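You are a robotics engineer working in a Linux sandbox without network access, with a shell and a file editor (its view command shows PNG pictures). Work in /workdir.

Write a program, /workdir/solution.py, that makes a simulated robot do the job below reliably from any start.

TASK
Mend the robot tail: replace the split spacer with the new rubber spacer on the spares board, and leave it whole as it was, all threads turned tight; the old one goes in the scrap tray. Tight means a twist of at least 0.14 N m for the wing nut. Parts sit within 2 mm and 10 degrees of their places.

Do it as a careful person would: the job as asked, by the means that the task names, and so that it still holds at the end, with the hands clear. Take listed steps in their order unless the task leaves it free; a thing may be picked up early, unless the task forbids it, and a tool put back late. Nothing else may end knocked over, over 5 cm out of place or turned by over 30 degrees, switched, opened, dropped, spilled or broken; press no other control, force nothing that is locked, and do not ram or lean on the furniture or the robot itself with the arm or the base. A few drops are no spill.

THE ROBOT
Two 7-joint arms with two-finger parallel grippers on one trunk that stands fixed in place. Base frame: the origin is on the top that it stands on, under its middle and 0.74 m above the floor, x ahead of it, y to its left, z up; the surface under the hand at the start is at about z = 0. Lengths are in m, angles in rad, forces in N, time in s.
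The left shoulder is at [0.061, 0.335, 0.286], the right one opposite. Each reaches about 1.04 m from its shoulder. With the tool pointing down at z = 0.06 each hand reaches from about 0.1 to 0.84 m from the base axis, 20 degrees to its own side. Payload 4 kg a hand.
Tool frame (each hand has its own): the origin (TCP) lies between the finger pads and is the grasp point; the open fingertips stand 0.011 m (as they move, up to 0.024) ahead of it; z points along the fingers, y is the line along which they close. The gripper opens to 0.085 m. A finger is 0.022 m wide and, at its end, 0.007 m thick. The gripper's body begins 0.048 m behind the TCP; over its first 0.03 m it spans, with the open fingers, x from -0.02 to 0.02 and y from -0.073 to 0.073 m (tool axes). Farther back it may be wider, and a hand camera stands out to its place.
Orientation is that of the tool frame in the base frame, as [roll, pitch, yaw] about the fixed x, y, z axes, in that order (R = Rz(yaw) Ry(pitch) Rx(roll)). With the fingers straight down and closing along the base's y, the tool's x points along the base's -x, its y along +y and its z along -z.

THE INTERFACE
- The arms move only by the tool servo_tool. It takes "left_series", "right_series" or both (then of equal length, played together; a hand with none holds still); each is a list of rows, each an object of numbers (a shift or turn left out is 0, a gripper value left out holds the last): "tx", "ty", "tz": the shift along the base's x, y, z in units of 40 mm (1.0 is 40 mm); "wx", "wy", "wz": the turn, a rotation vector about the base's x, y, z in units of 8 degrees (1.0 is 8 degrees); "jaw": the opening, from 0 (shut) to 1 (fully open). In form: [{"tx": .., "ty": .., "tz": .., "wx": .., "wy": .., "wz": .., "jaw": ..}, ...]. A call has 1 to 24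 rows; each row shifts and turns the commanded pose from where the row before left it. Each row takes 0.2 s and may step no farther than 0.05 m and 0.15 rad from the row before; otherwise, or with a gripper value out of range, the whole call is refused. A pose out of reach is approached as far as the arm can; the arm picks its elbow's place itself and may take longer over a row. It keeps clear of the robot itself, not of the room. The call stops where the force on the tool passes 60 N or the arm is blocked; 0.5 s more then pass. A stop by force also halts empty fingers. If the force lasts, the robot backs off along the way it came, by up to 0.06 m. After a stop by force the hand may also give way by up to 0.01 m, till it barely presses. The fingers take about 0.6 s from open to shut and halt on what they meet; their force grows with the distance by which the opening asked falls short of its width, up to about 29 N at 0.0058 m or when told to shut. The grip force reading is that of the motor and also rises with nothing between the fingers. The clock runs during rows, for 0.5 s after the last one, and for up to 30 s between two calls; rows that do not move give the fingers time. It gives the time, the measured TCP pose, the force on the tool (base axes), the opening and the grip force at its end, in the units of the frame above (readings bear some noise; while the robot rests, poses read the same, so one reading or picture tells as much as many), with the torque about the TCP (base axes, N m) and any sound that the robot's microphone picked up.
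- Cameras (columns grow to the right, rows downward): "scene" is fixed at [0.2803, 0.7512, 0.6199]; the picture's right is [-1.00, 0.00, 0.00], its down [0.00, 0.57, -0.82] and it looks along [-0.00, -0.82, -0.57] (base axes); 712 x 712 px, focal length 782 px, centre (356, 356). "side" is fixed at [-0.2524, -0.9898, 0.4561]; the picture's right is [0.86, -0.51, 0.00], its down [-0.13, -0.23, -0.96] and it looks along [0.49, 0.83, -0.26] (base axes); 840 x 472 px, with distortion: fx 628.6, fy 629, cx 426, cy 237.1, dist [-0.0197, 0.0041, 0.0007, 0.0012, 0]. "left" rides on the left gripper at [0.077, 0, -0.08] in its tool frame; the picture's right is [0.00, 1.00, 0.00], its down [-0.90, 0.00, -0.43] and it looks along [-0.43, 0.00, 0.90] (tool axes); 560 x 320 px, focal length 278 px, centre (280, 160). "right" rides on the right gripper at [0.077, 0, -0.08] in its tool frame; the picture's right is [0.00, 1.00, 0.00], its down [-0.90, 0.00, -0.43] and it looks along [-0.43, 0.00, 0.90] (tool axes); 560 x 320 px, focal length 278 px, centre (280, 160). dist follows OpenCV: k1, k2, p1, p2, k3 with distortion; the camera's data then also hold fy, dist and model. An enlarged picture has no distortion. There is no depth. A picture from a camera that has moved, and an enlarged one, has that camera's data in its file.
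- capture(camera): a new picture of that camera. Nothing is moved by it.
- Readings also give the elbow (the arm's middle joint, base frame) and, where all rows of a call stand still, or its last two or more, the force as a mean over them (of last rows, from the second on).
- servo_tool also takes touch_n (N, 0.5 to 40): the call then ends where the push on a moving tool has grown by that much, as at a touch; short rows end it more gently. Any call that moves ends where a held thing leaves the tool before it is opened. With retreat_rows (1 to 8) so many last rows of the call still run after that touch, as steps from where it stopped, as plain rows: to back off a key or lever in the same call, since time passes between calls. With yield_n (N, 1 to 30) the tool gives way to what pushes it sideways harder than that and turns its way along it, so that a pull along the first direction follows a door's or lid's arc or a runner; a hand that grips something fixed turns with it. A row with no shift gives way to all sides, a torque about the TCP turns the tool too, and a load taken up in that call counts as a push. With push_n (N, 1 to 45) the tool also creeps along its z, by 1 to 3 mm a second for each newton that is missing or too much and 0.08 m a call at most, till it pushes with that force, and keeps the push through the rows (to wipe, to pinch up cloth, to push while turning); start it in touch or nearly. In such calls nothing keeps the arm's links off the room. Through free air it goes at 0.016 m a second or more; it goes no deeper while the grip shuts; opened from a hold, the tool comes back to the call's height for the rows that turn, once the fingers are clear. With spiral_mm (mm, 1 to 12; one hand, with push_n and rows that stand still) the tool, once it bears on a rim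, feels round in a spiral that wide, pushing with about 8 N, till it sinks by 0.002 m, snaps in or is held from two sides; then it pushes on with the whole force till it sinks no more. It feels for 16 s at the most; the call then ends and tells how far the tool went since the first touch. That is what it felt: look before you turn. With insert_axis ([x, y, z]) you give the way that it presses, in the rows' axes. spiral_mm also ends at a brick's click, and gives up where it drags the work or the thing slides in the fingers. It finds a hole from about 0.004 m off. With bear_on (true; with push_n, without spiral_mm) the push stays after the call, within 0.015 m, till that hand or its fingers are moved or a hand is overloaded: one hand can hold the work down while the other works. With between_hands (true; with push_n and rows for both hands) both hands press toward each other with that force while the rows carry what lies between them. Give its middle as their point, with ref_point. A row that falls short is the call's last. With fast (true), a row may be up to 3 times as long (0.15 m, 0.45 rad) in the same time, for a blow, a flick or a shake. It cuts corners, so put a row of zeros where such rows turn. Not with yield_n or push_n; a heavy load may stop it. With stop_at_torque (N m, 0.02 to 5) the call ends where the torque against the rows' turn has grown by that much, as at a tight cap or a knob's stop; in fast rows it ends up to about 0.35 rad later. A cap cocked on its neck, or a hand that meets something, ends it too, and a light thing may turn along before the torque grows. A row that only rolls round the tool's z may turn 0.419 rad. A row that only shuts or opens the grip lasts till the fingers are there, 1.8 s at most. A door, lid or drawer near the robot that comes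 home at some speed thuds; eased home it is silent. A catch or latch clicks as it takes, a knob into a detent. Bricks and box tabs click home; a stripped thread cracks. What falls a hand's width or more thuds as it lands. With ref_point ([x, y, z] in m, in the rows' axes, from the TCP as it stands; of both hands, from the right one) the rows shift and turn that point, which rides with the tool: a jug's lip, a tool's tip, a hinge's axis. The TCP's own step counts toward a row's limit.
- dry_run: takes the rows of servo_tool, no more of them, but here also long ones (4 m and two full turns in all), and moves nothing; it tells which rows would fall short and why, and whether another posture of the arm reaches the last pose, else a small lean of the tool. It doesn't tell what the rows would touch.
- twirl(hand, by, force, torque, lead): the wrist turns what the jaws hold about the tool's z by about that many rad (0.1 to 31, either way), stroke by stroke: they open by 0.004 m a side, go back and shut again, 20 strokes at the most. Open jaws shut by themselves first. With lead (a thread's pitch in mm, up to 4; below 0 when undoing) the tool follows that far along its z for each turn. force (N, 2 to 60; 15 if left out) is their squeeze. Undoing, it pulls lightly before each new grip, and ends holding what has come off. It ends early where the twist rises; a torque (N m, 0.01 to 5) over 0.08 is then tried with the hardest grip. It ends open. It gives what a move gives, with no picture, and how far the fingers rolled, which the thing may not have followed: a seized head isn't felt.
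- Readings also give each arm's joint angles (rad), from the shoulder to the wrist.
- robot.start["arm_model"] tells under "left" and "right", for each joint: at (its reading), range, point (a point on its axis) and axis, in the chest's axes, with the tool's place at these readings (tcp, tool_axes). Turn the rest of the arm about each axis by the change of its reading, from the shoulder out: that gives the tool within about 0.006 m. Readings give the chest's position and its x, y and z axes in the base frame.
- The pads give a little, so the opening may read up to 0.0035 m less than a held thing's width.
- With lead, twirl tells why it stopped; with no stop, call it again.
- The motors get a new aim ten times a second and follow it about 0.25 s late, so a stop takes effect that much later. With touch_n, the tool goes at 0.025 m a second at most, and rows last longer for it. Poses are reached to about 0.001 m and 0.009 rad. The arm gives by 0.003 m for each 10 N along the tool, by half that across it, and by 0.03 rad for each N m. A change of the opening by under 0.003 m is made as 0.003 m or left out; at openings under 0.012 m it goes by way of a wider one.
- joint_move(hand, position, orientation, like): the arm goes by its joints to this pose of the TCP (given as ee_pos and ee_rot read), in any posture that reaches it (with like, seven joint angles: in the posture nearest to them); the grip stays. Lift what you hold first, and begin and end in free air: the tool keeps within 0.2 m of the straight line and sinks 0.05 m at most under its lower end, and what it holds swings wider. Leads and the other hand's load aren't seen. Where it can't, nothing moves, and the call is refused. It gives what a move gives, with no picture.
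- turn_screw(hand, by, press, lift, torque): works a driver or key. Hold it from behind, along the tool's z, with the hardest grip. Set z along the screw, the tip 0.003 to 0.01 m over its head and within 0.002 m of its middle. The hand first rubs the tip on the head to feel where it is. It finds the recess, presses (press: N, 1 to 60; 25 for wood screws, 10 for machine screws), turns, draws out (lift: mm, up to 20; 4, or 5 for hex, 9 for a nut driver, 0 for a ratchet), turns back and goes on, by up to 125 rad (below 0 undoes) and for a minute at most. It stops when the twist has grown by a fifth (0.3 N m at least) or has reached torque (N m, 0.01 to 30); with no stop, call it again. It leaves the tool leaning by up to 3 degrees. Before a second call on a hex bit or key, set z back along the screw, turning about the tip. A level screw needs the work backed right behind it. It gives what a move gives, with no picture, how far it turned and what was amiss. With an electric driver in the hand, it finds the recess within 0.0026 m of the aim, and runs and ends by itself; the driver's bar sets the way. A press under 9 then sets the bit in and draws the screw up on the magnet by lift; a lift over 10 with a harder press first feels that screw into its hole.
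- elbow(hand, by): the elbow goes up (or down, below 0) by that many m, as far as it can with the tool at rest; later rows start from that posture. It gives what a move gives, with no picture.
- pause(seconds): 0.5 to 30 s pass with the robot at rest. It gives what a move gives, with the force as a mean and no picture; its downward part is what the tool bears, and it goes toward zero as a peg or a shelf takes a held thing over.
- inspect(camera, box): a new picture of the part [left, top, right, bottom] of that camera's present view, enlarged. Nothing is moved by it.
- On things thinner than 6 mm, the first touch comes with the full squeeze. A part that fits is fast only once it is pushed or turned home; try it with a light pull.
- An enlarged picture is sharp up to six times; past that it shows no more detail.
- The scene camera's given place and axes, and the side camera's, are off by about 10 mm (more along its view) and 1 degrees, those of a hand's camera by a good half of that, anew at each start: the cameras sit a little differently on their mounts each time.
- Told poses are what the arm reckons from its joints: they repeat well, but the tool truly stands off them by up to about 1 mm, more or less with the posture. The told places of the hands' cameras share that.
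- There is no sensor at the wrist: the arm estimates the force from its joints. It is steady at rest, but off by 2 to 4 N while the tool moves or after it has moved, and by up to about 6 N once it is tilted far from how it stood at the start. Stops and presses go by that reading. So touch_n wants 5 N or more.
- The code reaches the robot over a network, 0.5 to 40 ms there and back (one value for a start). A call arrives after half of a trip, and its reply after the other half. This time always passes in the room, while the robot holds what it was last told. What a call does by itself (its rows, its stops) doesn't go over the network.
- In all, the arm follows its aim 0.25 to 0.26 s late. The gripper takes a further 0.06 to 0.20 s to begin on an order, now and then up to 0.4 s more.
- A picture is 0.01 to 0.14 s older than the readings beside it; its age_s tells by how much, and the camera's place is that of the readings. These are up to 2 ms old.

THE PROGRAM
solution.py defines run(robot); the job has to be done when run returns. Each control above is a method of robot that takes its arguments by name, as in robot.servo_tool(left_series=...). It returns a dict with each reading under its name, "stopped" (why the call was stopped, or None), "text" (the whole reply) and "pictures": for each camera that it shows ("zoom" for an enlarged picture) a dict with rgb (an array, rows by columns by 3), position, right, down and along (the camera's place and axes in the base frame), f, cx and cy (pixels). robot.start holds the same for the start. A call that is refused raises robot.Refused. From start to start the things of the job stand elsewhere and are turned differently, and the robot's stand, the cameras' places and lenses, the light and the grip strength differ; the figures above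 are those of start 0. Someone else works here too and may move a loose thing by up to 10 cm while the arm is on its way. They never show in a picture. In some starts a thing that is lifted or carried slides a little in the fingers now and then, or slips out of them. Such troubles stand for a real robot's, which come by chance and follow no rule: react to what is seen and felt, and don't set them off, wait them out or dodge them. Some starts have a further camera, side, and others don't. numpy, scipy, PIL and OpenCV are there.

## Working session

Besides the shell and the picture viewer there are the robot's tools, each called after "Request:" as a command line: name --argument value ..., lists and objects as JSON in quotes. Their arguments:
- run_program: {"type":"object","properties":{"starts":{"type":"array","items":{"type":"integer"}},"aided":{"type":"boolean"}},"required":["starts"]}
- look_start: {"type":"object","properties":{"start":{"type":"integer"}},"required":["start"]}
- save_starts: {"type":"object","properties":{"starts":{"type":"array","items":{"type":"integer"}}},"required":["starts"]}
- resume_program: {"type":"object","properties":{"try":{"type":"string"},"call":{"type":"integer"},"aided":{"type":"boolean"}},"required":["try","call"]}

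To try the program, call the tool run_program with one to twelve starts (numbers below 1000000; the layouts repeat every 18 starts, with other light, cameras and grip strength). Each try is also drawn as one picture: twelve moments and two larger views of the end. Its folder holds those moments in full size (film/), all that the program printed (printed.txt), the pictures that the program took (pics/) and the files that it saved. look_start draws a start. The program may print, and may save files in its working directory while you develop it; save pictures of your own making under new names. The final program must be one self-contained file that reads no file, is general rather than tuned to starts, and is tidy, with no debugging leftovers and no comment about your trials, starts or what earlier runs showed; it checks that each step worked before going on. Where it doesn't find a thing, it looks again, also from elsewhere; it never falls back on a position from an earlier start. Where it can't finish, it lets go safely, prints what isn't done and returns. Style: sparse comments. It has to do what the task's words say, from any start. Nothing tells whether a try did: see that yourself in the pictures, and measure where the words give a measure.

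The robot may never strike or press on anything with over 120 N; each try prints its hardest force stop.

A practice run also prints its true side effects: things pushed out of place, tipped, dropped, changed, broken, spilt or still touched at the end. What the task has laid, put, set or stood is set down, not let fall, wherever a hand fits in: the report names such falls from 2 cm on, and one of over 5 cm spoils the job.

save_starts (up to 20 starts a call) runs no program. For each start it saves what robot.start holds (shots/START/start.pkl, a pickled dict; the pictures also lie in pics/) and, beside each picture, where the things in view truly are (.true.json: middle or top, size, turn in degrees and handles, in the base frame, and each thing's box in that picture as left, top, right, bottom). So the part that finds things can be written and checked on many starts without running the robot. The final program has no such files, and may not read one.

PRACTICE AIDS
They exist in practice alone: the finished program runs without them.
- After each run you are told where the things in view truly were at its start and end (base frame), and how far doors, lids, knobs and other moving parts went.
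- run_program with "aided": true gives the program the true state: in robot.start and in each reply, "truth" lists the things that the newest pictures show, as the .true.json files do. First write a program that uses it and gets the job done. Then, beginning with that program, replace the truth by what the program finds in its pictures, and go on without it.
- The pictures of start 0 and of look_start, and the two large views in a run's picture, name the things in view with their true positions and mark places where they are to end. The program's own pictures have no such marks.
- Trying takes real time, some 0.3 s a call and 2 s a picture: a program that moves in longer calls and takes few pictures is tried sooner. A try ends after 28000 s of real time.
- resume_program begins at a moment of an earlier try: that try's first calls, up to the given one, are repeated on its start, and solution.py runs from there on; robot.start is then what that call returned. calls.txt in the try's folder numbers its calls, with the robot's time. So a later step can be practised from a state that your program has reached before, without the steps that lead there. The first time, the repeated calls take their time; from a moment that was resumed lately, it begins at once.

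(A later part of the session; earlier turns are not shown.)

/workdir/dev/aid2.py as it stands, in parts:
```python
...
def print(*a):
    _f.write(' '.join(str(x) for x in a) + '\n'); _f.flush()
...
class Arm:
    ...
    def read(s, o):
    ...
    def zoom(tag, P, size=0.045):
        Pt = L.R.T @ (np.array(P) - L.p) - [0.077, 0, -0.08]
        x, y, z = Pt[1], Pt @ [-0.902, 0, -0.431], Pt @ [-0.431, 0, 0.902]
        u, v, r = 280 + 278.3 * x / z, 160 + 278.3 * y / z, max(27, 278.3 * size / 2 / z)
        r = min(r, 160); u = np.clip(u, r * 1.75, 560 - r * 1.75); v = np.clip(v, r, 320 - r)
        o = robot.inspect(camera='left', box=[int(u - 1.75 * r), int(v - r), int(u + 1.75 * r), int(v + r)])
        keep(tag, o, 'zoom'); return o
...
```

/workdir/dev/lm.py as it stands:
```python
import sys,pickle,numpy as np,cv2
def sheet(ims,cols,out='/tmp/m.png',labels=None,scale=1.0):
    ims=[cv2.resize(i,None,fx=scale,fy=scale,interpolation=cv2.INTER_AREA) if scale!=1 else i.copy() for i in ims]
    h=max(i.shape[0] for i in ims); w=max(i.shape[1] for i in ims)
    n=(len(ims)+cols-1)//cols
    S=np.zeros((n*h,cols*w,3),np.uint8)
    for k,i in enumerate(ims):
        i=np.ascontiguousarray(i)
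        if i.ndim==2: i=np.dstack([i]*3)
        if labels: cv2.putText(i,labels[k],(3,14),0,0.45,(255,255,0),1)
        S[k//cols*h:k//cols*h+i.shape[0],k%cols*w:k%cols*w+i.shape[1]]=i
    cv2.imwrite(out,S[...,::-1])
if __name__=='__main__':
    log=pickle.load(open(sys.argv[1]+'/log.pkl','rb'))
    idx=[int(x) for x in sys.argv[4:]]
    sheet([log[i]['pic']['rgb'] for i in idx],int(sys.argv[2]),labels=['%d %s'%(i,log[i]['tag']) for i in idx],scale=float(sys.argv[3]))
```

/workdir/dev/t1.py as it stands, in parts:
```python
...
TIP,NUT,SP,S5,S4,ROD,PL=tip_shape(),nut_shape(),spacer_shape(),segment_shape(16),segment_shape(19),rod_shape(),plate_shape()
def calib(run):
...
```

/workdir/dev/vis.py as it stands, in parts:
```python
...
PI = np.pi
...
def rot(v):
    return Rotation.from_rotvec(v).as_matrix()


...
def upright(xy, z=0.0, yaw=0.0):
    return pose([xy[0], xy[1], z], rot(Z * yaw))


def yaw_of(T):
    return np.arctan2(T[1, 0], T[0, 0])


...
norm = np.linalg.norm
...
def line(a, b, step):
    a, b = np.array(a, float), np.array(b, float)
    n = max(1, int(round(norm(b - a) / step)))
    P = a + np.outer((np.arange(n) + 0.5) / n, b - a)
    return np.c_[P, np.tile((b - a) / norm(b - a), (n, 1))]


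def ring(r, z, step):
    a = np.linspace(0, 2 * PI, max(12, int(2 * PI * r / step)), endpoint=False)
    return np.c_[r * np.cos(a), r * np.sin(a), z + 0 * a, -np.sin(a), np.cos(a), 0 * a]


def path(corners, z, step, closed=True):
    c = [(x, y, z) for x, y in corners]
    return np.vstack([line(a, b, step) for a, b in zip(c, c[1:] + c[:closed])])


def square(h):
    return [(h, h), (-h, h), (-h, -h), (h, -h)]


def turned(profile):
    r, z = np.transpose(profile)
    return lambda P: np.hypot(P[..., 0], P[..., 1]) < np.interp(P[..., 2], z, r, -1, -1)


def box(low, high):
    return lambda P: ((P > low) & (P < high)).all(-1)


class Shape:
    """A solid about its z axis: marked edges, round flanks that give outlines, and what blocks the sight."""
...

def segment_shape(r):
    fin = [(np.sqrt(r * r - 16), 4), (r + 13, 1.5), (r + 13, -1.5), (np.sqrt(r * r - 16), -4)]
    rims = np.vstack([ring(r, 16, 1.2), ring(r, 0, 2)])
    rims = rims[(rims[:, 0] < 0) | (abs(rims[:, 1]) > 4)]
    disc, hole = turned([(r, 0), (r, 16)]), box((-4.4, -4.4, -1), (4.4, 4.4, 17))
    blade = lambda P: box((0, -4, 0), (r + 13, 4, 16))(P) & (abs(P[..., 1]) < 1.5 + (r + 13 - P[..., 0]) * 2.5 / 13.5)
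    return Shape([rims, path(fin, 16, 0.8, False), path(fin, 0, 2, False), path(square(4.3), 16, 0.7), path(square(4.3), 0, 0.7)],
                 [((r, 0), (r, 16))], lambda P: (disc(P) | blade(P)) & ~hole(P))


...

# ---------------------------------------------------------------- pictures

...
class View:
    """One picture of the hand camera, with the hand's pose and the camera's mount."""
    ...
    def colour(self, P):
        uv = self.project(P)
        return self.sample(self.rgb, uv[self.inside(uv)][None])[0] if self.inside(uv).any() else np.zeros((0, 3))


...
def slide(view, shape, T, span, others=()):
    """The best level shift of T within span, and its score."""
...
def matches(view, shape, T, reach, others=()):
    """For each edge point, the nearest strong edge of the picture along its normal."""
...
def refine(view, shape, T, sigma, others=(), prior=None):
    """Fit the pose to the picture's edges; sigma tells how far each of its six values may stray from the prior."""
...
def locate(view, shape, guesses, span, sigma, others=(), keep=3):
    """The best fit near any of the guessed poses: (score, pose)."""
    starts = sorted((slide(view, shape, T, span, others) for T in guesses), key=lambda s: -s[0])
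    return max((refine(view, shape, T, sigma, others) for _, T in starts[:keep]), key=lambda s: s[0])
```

View /tmp/m.png

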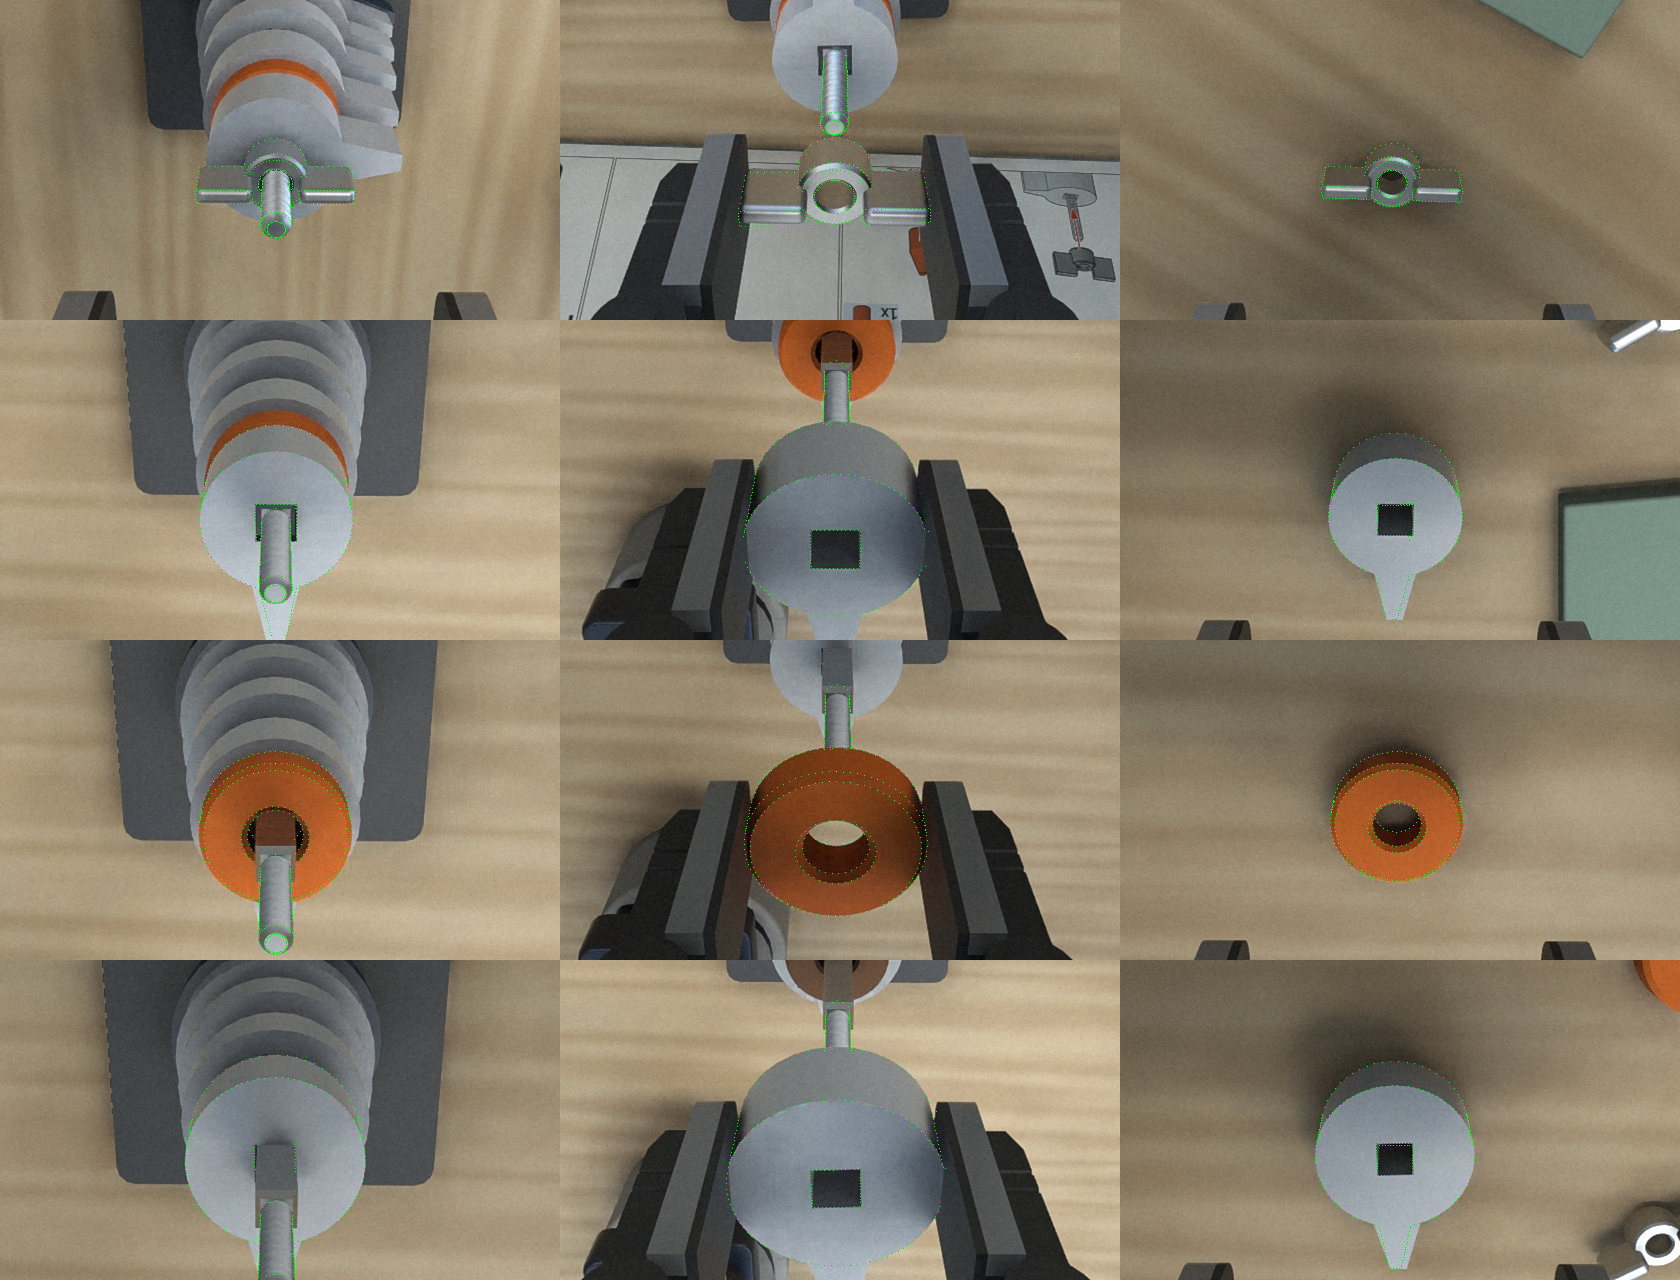

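```bash
cd /workdir; cat > dev/t4.py <<'E'
import sys; sys.path.insert(0,'dev')
import t1,io,contextlib
from t1 import *
from scipy.optimize import minimize
def sc(v,sh,T,others=()):
    _,_,_,w,off=matches(v,sh,T,2.5,others); return (w*np.exp(-(off/1.0)**2)).mean()
ZT={'nut':.149,'seg5':.131,'spacer':.121,'seg4':.105,'old':.096,'tip':.167}
D={}
for r in (2,11,4):
    with contextlib.redirect_stdout(io.StringIO()): log,M,c,phi,ims=calib('runs/010_start%d'%r)
    for l in log[14:49]: D.setdefault(l['tag'],[]).append((View(l['pic'],l['p'],M,l['w']),c,phi,l))
def seg(p):
    r,hb,ht,fl,hh=p
    fin=[(np.sqrt(r*r-hb*hb),hb),(r+fl,ht),(r+fl,-ht),(np.sqrt(r*r-hb*hb),-hb)]
    rims=np.vstack([ring(r,16,1.2),ring(r,0,2)]); rims=rims[(rims[:,0]<0)|(abs(rims[:,1])>hb)]
    disc,hole=turned([(r,0),(r,16)]),box((-4.4,-4.4,-1),(4.4,4.4,17))
    blade=lambda P: box((0,-hb,0),(r+fl,hb,16))(P)&(abs(P[...,1])<ht+(r+fl-P[...,0])*(hb-ht)/13.5)
    return Shape([rims,path(fin,16,0.8,False),path(square(hh),16,0.7)],[((r,0),(r,16))],lambda P:(disc(P)|blade(P))&~hole(P))
def spc(p):
    R,a,b,r,c,d=p
    outer=[(R-a,0),(R,b),(R,10-b),(R-a,10)]; inner=[(r+c,-.01),(r,d),(r,10-d),(r+c,10.01)]
    return Shape([ring(r,z,1.2) for r,z in outer+inner],[outer[1:3]],lambda P: turned(outer)(P)&~turned(inner)(P))
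def nut(p):
    R,zc,rt,rh,x0,x1,y,zt,zb,H=p
    hub=[(R,0),(R,zc),(rt,H)]; bore=[(3.1,-1),(3.1,H-.6),(3.7,H+.01)]
    wings=lambda P: box((4.5,-y,3),(x1,y,zt))(abs(P)*[1,1,0]+P*Z)
    marks=[ring(R,0,1.5),ring(R,zc,.8),ring(rt,H,.7),ring(rh,H,.4)]
    for s in(-1,1):
        marks.append(path([(x0*s,y),(x1*s,y),(x1*s,-y),(x0*s,-y)],zt,.7))
        marks.append(path([(7*s,y),(x1*s,y),(x1*s,-y),(7*s,-y)],zb,1.5,False))
    return Shape(marks,[hub[:2]],lambda P: turned(hub)(P)&~turned(bore)(P)|wings(P))
def rod(p):
    r,zc,rt=p
    th=[(r,158),(r,zc),(rt,177)]
    return Shape([ring(rt,177,.25),ring(r,zc,.5)],[th[:2]],lambda P: turned(th)(P),.7)
def opt(name,mk,p,steps,tags,n=150):
    p=np.array(p,float); V=[]
    for tg in tags:
        for v,c,phi,l in D[tg]:
            k,pt=tg.split()
            if name=='rod': g=[upright(c,0,phi)]
            elif k=='laid': g=[upright(l['p'],0,yaw_of(v.hand)+a) for a in np.arange(4)*PI/2]
            else: g=[upright(c,ZT[pt],phi)]
            o=[(ROD,upright(c,0,phi))] if k=='see' and name!='rod' else []
            V.append([v,locate(v,mk(p),g,.003,[.01,.01,1e-5,1e-5,1e-5,.1],o)[1],o])
    for it in range(2):
        r=minimize(lambda p:-np.mean([sc(v,sh,T,o) for sh in [mk(p)] for v,T,o in V]),p,method='Nelder-Mead',options=dict(initial_simplex=p+np.r_[np.zeros((1,len(p))),np.diag(steps)],maxfev=n)); p=r.x
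        for a in V: a[1]=refine(a[0],mk(p),a[1],[.01,.01,1e-5,1e-5,1e-5,.1],a[2])[1]
    print(name,p,round(-r.fun,2),[round(1000*(refine(v,mk(p),T,[.01,.01,.01,1e-5,1e-5,.1],o)[1]-T)[2,3],1) for v,T,o in V])
opt('seg5',seg,[16,5,1.8,13,4.3],[.1,.4,.3,.3,.1],['laid seg5','see seg5'])
opt('seg4',seg,[19,5,1.8,13,4.3],[.1,.4,.3,.3,.1],['laid seg4','see seg4'])
opt('spacer',spc,[16.5,1.2,1.2,6,1.2,1.2],[.1,.2,.2,.2,.2,.2],['laid spacer','see spacer','see old'])
opt('nut',nut,[7,8,6,3.7,5,16.8,1.6,14.5,3.3,9],[.2,.3,.2,.2,.3,.2,.2,.4,.4,.3],['laid nut','see nut'],300)
opt('rod',rod,[3,175.5,1.8],[.1,.4,.2],['see seg5','see spacer','see nut'])
E
time python3 dev/t4.py
```

```text
seg5 [16.08  5.24  2.   13.12  4.31] 0.8 [np.float64(-0.1), np.float64(-0.1), np.float64(0.0), np.float64(0.1), np.float64(0.0), np.float64(-0.1)]
seg4 [19.09  5.63  1.51 13.11  4.3 ] 0.73 [np.float64(-0.1), np.float64(-0.3), np.float64(-0.2), np.float64(0.3), np.float64(0.5), np.float64(0.1)]
spacer [16.51  1.18  1.25  6.03  1.22  1.25] 0.68 [np.float64(0.2), np.float64(0.1), np.float64(0.1), np.float64(0.3), np.float64(0.3), np.float64(0.3), np.float64(-0.6), np.float64(-0.1), np.float64(-0.3)]
nut [ 6.94  8.02  6.45  3.94  4.91 16.86  1.82 14.15  3.7   9.11] 0.64 [np.float64(0.1), np.float64(-0.9), np.float64(0.1), np.float64(-0.3), np.float64(0.3), np.float64(0.3)]
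rod [  3.01 175.44   2.01] 0.62 [np.float64(-3.2), np.float64(0.7), np.float64(0.1), np.float64(-3.3), np.float64(1.3), np.float64(-0.6), np.float64(-2.6), np.float64(-0.4), np.float64(0.1)]
real	0m32.997s
user	0m32.504s
sys	0m0.611s
```

```bash
cd /workdir; python3 - <<'E'
import pickle,numpy as np,cv2,sys
sys.path.insert(0,'dev')
from lm import sheet
import glob
ims=[];lab=[]
for r in ('010_start2','010_start11'):
    log=pickle.load(open('runs/%s/log.pkl'%r,'rb'))
    for i in (0,1,9): ims.append(log[i]['pic']['rgb']); lab.append(r)
for f in sorted(glob.glob('runs/011_start14/pics/*zoom.png'))[1:]:
    im=cv2.imread(f)[...,::-1]; ims.append(cv2.resize(im,(int(320*im.shape[1]/im.shape[0]),320))); lab.append(f[-12:])
sheet(ims,3,labels=lab)
E
```

```text
(no output)
```

View /tmp/m.png

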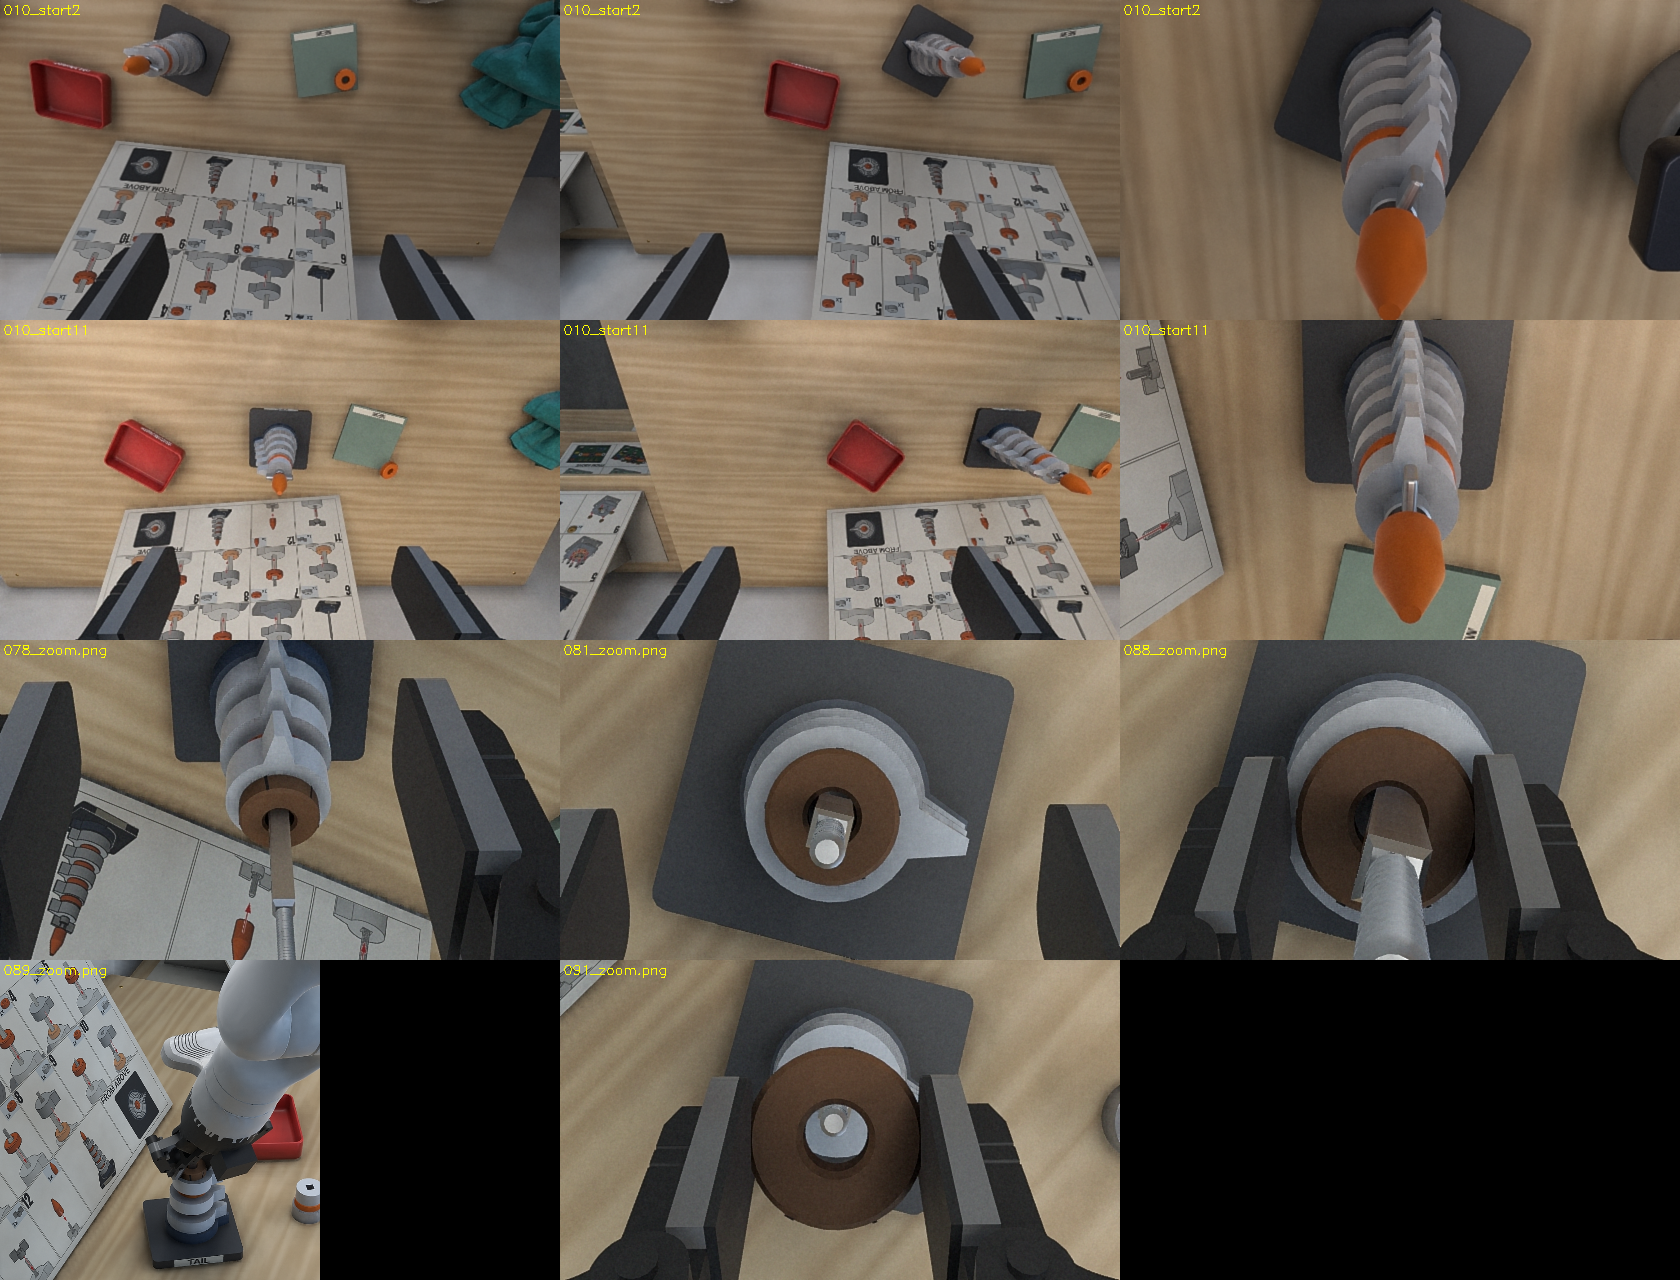

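```bash
cd /workdir; python3 - <<'E'
import pickle,numpy as np,cv2,sys
sys.path.insert(0,'dev')
from lm import sheet
s=pickle.load(open('shots/0/start.pkl','rb'))
print(s['arm_model']['left'])
ims=[];lab=[]
for i in range(18):
    s=pickle.load(open('shots/%d/start.pkl'%i,'rb'))
    ims.append(s['pictures']['left']['rgb']); lab.append('%d %s'%(i,np.round(s['left_ee_pos'],2)))
    print(i,np.round(s['left_joint angles'],1).tolist(),np.round(s['right_ee_pos'],2).tolist(),round(s['right_joint angles'][6],1), np.round(s['arm_model']['left']['joints'][1]['point'],3).tolist() if 'joints' in s['arm_model']['left'] else '', s['chest position'])
sheet(ims,4,labels=lab,scale=0.75)
E
grep -h "stopped\|left the\|leaves" runs/0*/printed.txt runs/0*/out.txt 2>/dev/null | grep -o "stopped in[^|]*" | sed 's/[0-9]\+/N/g' | sort | uniq -c | sort -rn | head
```

```text
{'at': [0.20839, 0.12078, -0.44244, 1.54828, 0.05184, 1.48458, 2.48901], 'range': [[-3.05433, 3.05433], [-2.19911, 2.19911], [-3.05433, 3.05433], [0.03491, 2.53073], [-3.05433, 3.05433], [-2.04204, 2.04204], [-3.05433, 3.05433]], 'point': [[0.06, 0.33, -0.1283], [0.0611, 0.3353, 0.0], [0.0872, 0.3363, 0.2089], [0.1082, 0.3259, 0.4181], [0.2693, 0.1948, 0.4004], [0.3531, 0.1306, 0.3912], [0.3529, 0.1305, 0.2237]], 'axis': [[0.0, 0.0, -1.0], [0.2068, 0.9784, 0.0], [0.1179, -0.0249, 0.9927], [0.6028, 0.7963, -0.0516], [0.7916, -0.6049, -0.0865], [0.6071, 0.7946, 0.0001], [-0.0003, 0.0004, -1.0]], 'slides': [False, False, False, False, False, False, False], 'tcp': [0.3529, 0.1306, 0.0817], 'tool_axes': [[-1.0, -0.0001, 0.0003], [-0.0001, 1.0, 0.0004], [-0.0003, 0.0004, -1.0]]}
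0 [0.2, 0.1, -0.4, 1.5, 0.1, 1.5, 2.5] [0.41, -0.2, 0.34] 2.5  [0.0001, 0.0001, 0.286]
1 [0.6, 0.2, -0.2, 1.3, 0.0, 1.6, 2.4] [0.41, -0.22, 0.38] 2.5  [-0.0, -0.0, 0.2859]
2 [0.3, 0.1, -0.4, 1.5, 0.1, 1.5, 2.5] [0.42, -0.19, 0.37] 2.5  [0.0, -0.0002, 0.2858]
3 [0.3, 0.0, -0.3, 1.5, 0.0, 1.6, 2.6] [0.35, -0.14, 0.4] 2.5  [0.0002, -0.0, 0.2859]
4 [0.8, 0.6, 0.1, 0.8, -0.1, 1.7, 2.4] [0.38, -0.43, 0.4] -2.8  [-0.0001, 0.0002, 0.2858]
5 [-0.2, 0.4, -0.9, 1.4, 0.3, 1.5, 2.4] [0.42, -0.18, 0.38] 2.6  [-0.0, -0.0001, 0.2856]
6 [0.5, 0.7, -0.2, 0.8, 0.1, 1.7, 2.5] [0.39, -0.45, 0.35] -2.4  [-0.0, 0.0, 0.2859]
7 [2.2, -0.7, 1.1, 1.6, 0.6, 1.8, 2.1] [0.44, -0.14, 0.35] 2.5  [-0.0, -0.0001, 0.2858]
8 [0.6, 0.5, -0.2, 0.8, 0.1, 1.8, 2.4] [0.42, -0.47, 0.3] -2.5  [0.0, 0.0001, 0.2857]
9 [0.3, 0.2, -0.4, 1.5, 0.1, 1.5, 2.4] [0.4, -0.22, 0.38] 2.4  [0.0, -0.0, 0.2858]
10 [-0.4, 0.4, -1.1, 1.5, 0.3, 1.5, 2.4] [0.41, -0.21, 0.34] 2.4  [-0.0, -0.0, 0.2857]
11 [0.2, 0.2, 0.6, 1.5, -0.1, 1.4, -2.7] [0.37, -0.03, 0.36] 2.4  [-0.0001, 0.0, 0.2858]
12 [-0.4, 0.4, -0.8, 1.4, 0.3, 1.4, 2.7] [0.43, -0.15, 0.34] 2.5  [0.0, 0.0, 0.2859]
13 [0.6, 0.2, -0.1, 1.4, 0.0, 1.6, 2.4] [0.38, -0.26, 0.39] 2.4  [0.0, -0.0001, 0.2859]
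14 [-0.2, 0.3, -0.7, 1.6, 0.2, 1.4, 2.6] [0.42, -0.17, 0.31] 2.5  [0.0, -0.0001, 0.2859]
15 [0.3, 0.6, -0.4, 1.0, 0.2, 1.6, 2.5] [0.31, -0.21, 0.4] 2.5  [-0.0001, 0.0001, 0.2858]
16 [0.4, 0.5, -0.5, 1.1, 0.2, 1.6, 2.4] [0.38, -0.26, 0.35] 2.3  [0.0, 0.0, 0.2858]
17 [-0.9, 0.6, -1.6, 1.6, 0.6, 1.6, 2.5] [0.44, -0.14, 0.31] 2.5  [0.0001, -0.0, 0.2858]
      9 stopped in row N (left hand): the force on the tool changed by as much as was asked; the commanded pose now lies on the row's line, as far along as the tool got
```

View /tmp/m.png

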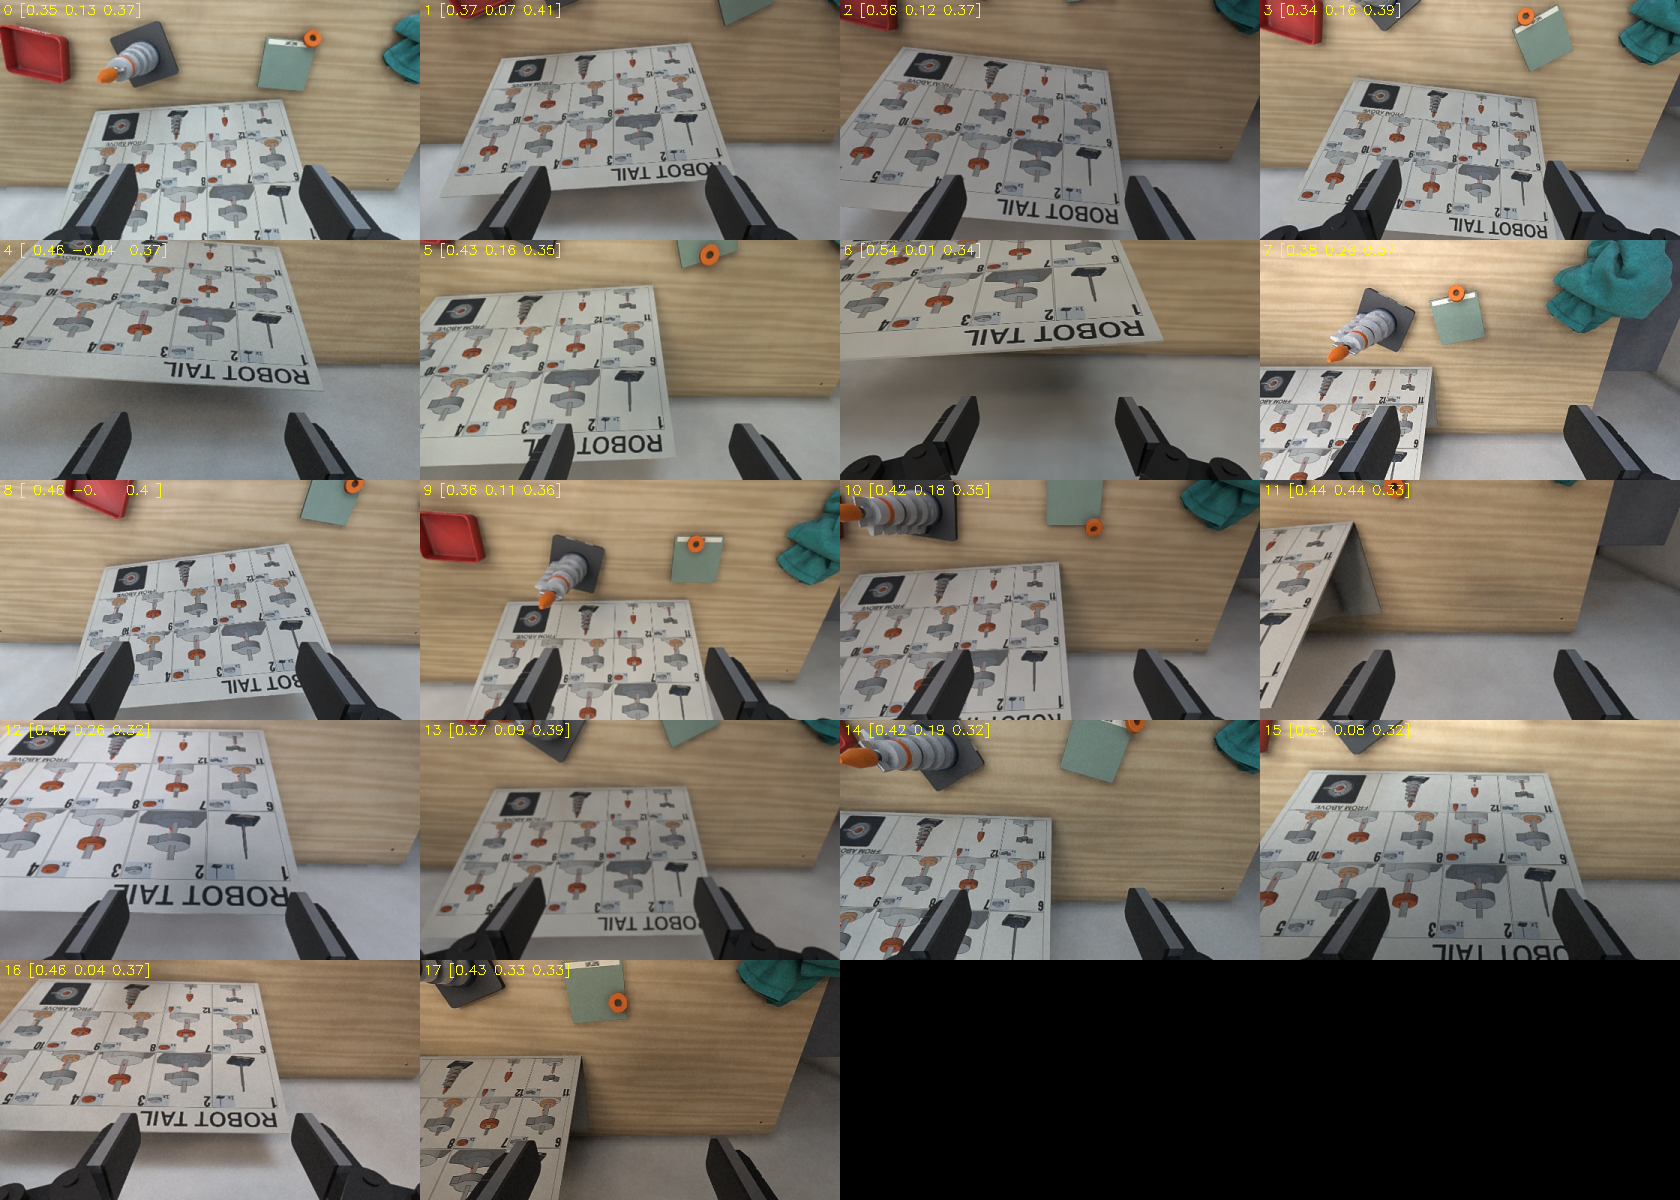

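```bash
cd /workdir; python3 - <<'E'
s=open('dev/vis.py').read()
a=s.index('def segment_shape'); b=s.index('# ---------------------------------------------------------------- pictures')
s=s[:a]+'''def fin_outline(r):
    root = np.sqrt(r * r - 5.3 ** 2)
    return [(root, 5.3), (r + 13.1, 2), (r + 13.1, -2), (root, -5.3)]


def finned(r, z):
    disc, blade = turned([(r, z), (r, z + 16)]), box((0, -5.3, z), (r + 13.1, 5.3, z + 16))
    return lambda P: disc(P) | blade(P) & (abs(P[..., 1]) < 2 + (r + 13.1 - P[..., 0]) * 0.235)


def segment_shape(r):
    rims = np.vstack([ring(r + 0.08, 16, 1.2), ring(r + 0.08, 0, 2)])
    rims = rims[(rims[:, 0] < 0) | (abs(rims[:, 1]) > 5.3)]
    fin, body, hole = fin_outline(r), finned(r, 0), box((-4.3, -4.3, -1), (4.3, 4.3, 17))
    marks = [rims, path(fin, 16, 0.8, False), path(fin, 0, 2, False), path(square(4.3), 16, 0.7), path(square(4.3), 0, 0.7)]
    return Shape(marks, [((r, 0), (r, 16))], lambda P: body(P) & ~hole(P))


def spacer_shape():
    outer = [(15.3, 0), (16.5, 1.2), (16.5, 8.8), (15.3, 10)]
    inner = [(7.2, -0.01), (6, 1.2), (6, 8.8), (7.2, 10.01)]
    return Shape([ring(r, z, 1.2) for r, z in outer + inner], [outer[1:3]], lambda P: turned(outer)(P) & ~turned(inner)(P))


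def tip_shape():
    profile = [(8.9, 0), (9, 17), (2.5, 34)]
    return Shape([ring(8.9, 0, 0.7), ring(9, 17, 2), ring(2.5, 34, 0.4)], [profile[:2], profile[1:]], turned(profile), 0.7)


def nut_shape():
    hub = [(6.95, 0), (6.95, 8), (6.4, 9)]
    bore = [(3.1, -1), (3.1, 8.4), (3.95, 9.01)]
    wing = box((4.9, -1.8, 3.6), (16.85, 1.8, 14.2))
    marks = [ring(6.95, 0, 1.5), ring(6.95, 8, 0.8), ring(6.4, 9, 0.7), ring(3.95, 9, 0.4)]
    for s in (-1, 1):
        marks.append(path([(4.9 * s, 1.8), (16.85 * s, 1.8), (16.85 * s, -1.8), (4.9 * s, -1.8)], 14.2, 0.7))
        marks.append(path([(7 * s, 1.8), (16.85 * s, 1.8), (16.85 * s, -1.8), (7 * s, -1.8)], 3.6, 1.5, False))
    return Shape(marks, [hub[:2]], lambda P: turned(hub)(P) & ~turned(bore)(P) | wing(P) | wing(P * [-1, 1, 1]))


def rod_shape():
    thread = [(3, 147), (3, 175.5), (2, 177)]
    bar = box((-4, -4, 20), (4, 4, 144))
    return Shape([ring(2, 177, 0.25), ring(3, 175.5, 0.5)], [((3, 164), (3, 175.5))], lambda P: turned(thread)(P) | bar(P), 0.6)


def plate_shape():
    sides = [line(rot(Z * a) @ (52, -46, z), rot(Z * a) @ (52, 46, z), 3) for a in np.arange(4) * PI / 2 for z in (0, 14)]
    column = turned([(31, 0), (31, 45), (20, 120), (16, 147)])
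    return Shape(sides, [], lambda P: box((-52, -52, 0), (52, 52, 14))(P) | column(P))


def fins_shape(levels):
    bodies = [finned(r, z) for r, z in levels]
    marks = [path(fin_outline(r), z + 16, 1, False) for r, z in levels]
    return Shape(marks, [], lambda P: np.any([body(P) for body in bodies], 0))


'''+s[b:]
open('dev/vis.py','w').write(s)
E
cat > dev/t5.py <<'E'
import sys; sys.path.insert(0,'dev')
import t1,io,contextlib
from t1 import *
def tint(rgb):
    l=np.log(np.asarray(rgb,float)+8); return l[...,:2]-l[...,1:]
FINS=fins_shape([(28,28),(25,54),(22,80),(19,105),(16,131)])
for r in (2,11,4):
    with contextlib.redirect_stdout(io.StringIO()): log,M,c,phi,ims=calib('runs/010_start%d'%r)
    V=[View(l['pic'],l['p'],M,l['w']) for l in log[:2]]
    g=np.stack(np.meshgrid(np.arange(.12,.35,.005),np.arange(-.4,.4,.005),[0]),-1).reshape(-1,3)
    col=np.vstack([v.colour(g) for v in V]); w=np.median(tint(col),0); lum=np.median(col.mean(1))
    d=tint(col)-w; print(r,'wood',w,lum,np.percentile(d[norm(d,axis=1)<.2],[2,98],axis=0).tolist().__repr__()[:0],np.percentile(d[norm(d,axis=1)<.2],[2,98],axis=0).ravel())
    tr=log[0]['truth']+log[1]['truth']
    def show(n,v,P):
        c=v.colour(np.array(P)); print('  ',n,np.median(tint(c),0)-w,round(np.median(c.mean(1))/lum,2),end='')
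    rg=lambda c,r,z: [np.r_[c[:2],z]+r*np.array([np.cos(a),np.sin(a),0]) for a in np.arange(0,6.2,.3)]
    f=lambda n:[t for t in tr if t['name']==n][0]
    show('board',V[0],rg(f('spares board')['centre'],.02,.008)); show('tray',V[1],rg(f('scrap tray')['top'],.02,.004)); show('plate',V[1],rg(c,.046,.014)); show('col',V[0],[np.r_[c,z] for z in np.arange(.03,.09,.005)]); print()
    for l in log[14:49]:
        v=View(l['pic'],l['p'],M,l['w']); t=l['tag']
        if t=='see old': show(t,v,rg(c,.011,.106))
        if t=='see spacer': show(t,v,rg(c,.011,.131))
        if t=='laid spacer': show(t,v,rg(l['p'],.011,.010)); show('wood',v,rg(l['p'],.03,0))
        if t=='laid seg5': show(t,v,rg(l['p'],.011,.016)); show('wood',v,rg(l['p'],.03,0));print()
        if t=='laid tip': show(t,v,rg(l['p'],.004,.02))
    print()
    print([round(float(np.mean([slide(View(l['pic'],l['p'],M,l['w']),FINS,upright(c,0,phi+a),.002)[0] for l in log if l['tag']=='tail'])),2) for a in np.arange(4)*PI/2])
E
python3 dev/t5.py; python3 dev/t3.py | grep -v "tip\|rod 0.[23]" | head -24
```

```text
2 wood [0.16 0.2 ] 95.197914  [-0.04 -0.07  0.04  0.04]
   board [-0.28 -0.14] 0.98   tray [ 0.7  -0.18] 0.71   plate [-0.14 -0.23] 0.5   col [-0.16 -0.24] 0.86
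   laid tip [0.54 0.7 ] 0.72   laid seg5 [-0.16 -0.25] 1.07   wood [-0.  0.] 0.79
   see spacer [0.54 0.57] 0.84   laid spacer [0.54 0.63] 0.67   wood [0.   0.01] 0.77   see old [0.17 0.05] 0.55
[0.65, 0.23, 0.18, 0.24]
11 wood [0.15 0.22] 131.9759  [-0.04 -0.05  0.03  0.05]
   board [-0.26 -0.11] 0.88   tray [ 0.82 -0.16] 0.57   plate [-0.13 -0.24] 0.37   col [-0.14 -0.25] 0.97
   laid tip [0.56 0.68] 0.52   laid seg5 [-0.16 -0.25] 1.13   wood [-0.   -0.01] 0.9
   see spacer [0.53 0.55] 0.78   laid spacer [0.55 0.64] 0.63   wood [0.02 0.04] 0.83   see old [0.17 0.06] 0.52
[0.64, 0.19, 0.13, 0.16]
4 wood [0.1 0.2] 134.66147  [-0.07 -0.1   0.04  0.04]
   board [-0.27 -0.13] 0.85   tray [ 0.73 -0.16] 0.75   plate [-0.12 -0.23] 0.6   col [-0.15 -0.24] 0.88
   laid tip [0.55 0.61] 0.48   laid seg5 [-0.16 -0.25] 1.17   wood [-0.01 -0.02] 0.83
   see spacer [0.51 0.49] 0.79   laid spacer [0.52 0.5 ] 0.76   wood [ 0.   -0.01] 0.97   see old [0.15 0.03] 0.53
[0.51, 0.1, 0.21, 0.14]
see nut 0.58 [-0.31  0.02  0.09] 0.1  rod 0.80 [-0.36  0.01]
held nut 0.45 [ 0.55  0.1  -0.74] tilt [-0.85 -0.15]  rod 0.57 [ 0.26 -0.51]
laid nut 0.73 [-0.03  0.4  -0.73] 0.9
see seg5 0.77 [ 0.01 -0.2   0.23] 0.1  rod 0.60 [-0.02 -0.2 ]
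held seg5 0.66 [-0.14  0.28  0.27] tilt [0.17 0.15]  rod 0.00 [0. 0.]
laid seg5 0.77 [0.28 0.03 0.1 ] 0.3
see spacer 0.68 [-0.07 -0.35  0.41] -0.0  rod 0.62 [-0.16 -0.26]
held spacer 0.71 [0.06 0.08 1.71] tilt [-0.63  0.07]  rod 0.00 [0. 0.]
laid spacer 0.7 [-0.36  0.11  0.21] -0.0
held seg4 0.67 [0.09 0.28 0.44] tilt [0.39 0.09]  rod 0.00 [0. 0.]
laid seg4 0.72 [ 0.38 -0.05 -0.04] 0.4
see old 0.67 [ 0.25 -0.13  0.01] -0.0  rod 0.00 [0. 0.]

see nut 0.62 [-0.5   0.15 -0.57] 0.0  rod 0.58 [-0.16 -0.05]
held nut 0.49 [ 1.46 -0.29 -0.34] tilt [-0.65  0.21]  rod 0.71 [ 0.46 -0.49]
laid nut 0.74 [0.95 0.43 0.15] 0.2
see seg5 0.76 [0.05 0.02 0.34] 0.1  rod 0.47 [0.08 0.12]
held seg5 0.69 [0.43 0.76 0.33] tilt [-0.74  0.23]  rod 0.00 [0. 0.]
laid seg5 0.82 [0.34 0.49 0.16] -0.3
see spacer 0.70 [ 0.3  -0.21  0.47] -0.0  rod 0.48 [ 0.33 -0.22]
held spacer 0.72 [0.46 0.24 0.92] tilt [-0.89  0.4 ]  rod 0.00 [0. 0.]
laid spacer 0.67 [0.9  0.68 0.4 ] -0.0
see seg4 0.66 [-0.07 -0.3   0.55] -0.1  rod 0.00 [0. 0.]
held seg4 0.65 [ 0.02 -0.16  1.2 ] tilt [ 0.54 -0.21]  rod 0.00 [0. 0.]
```

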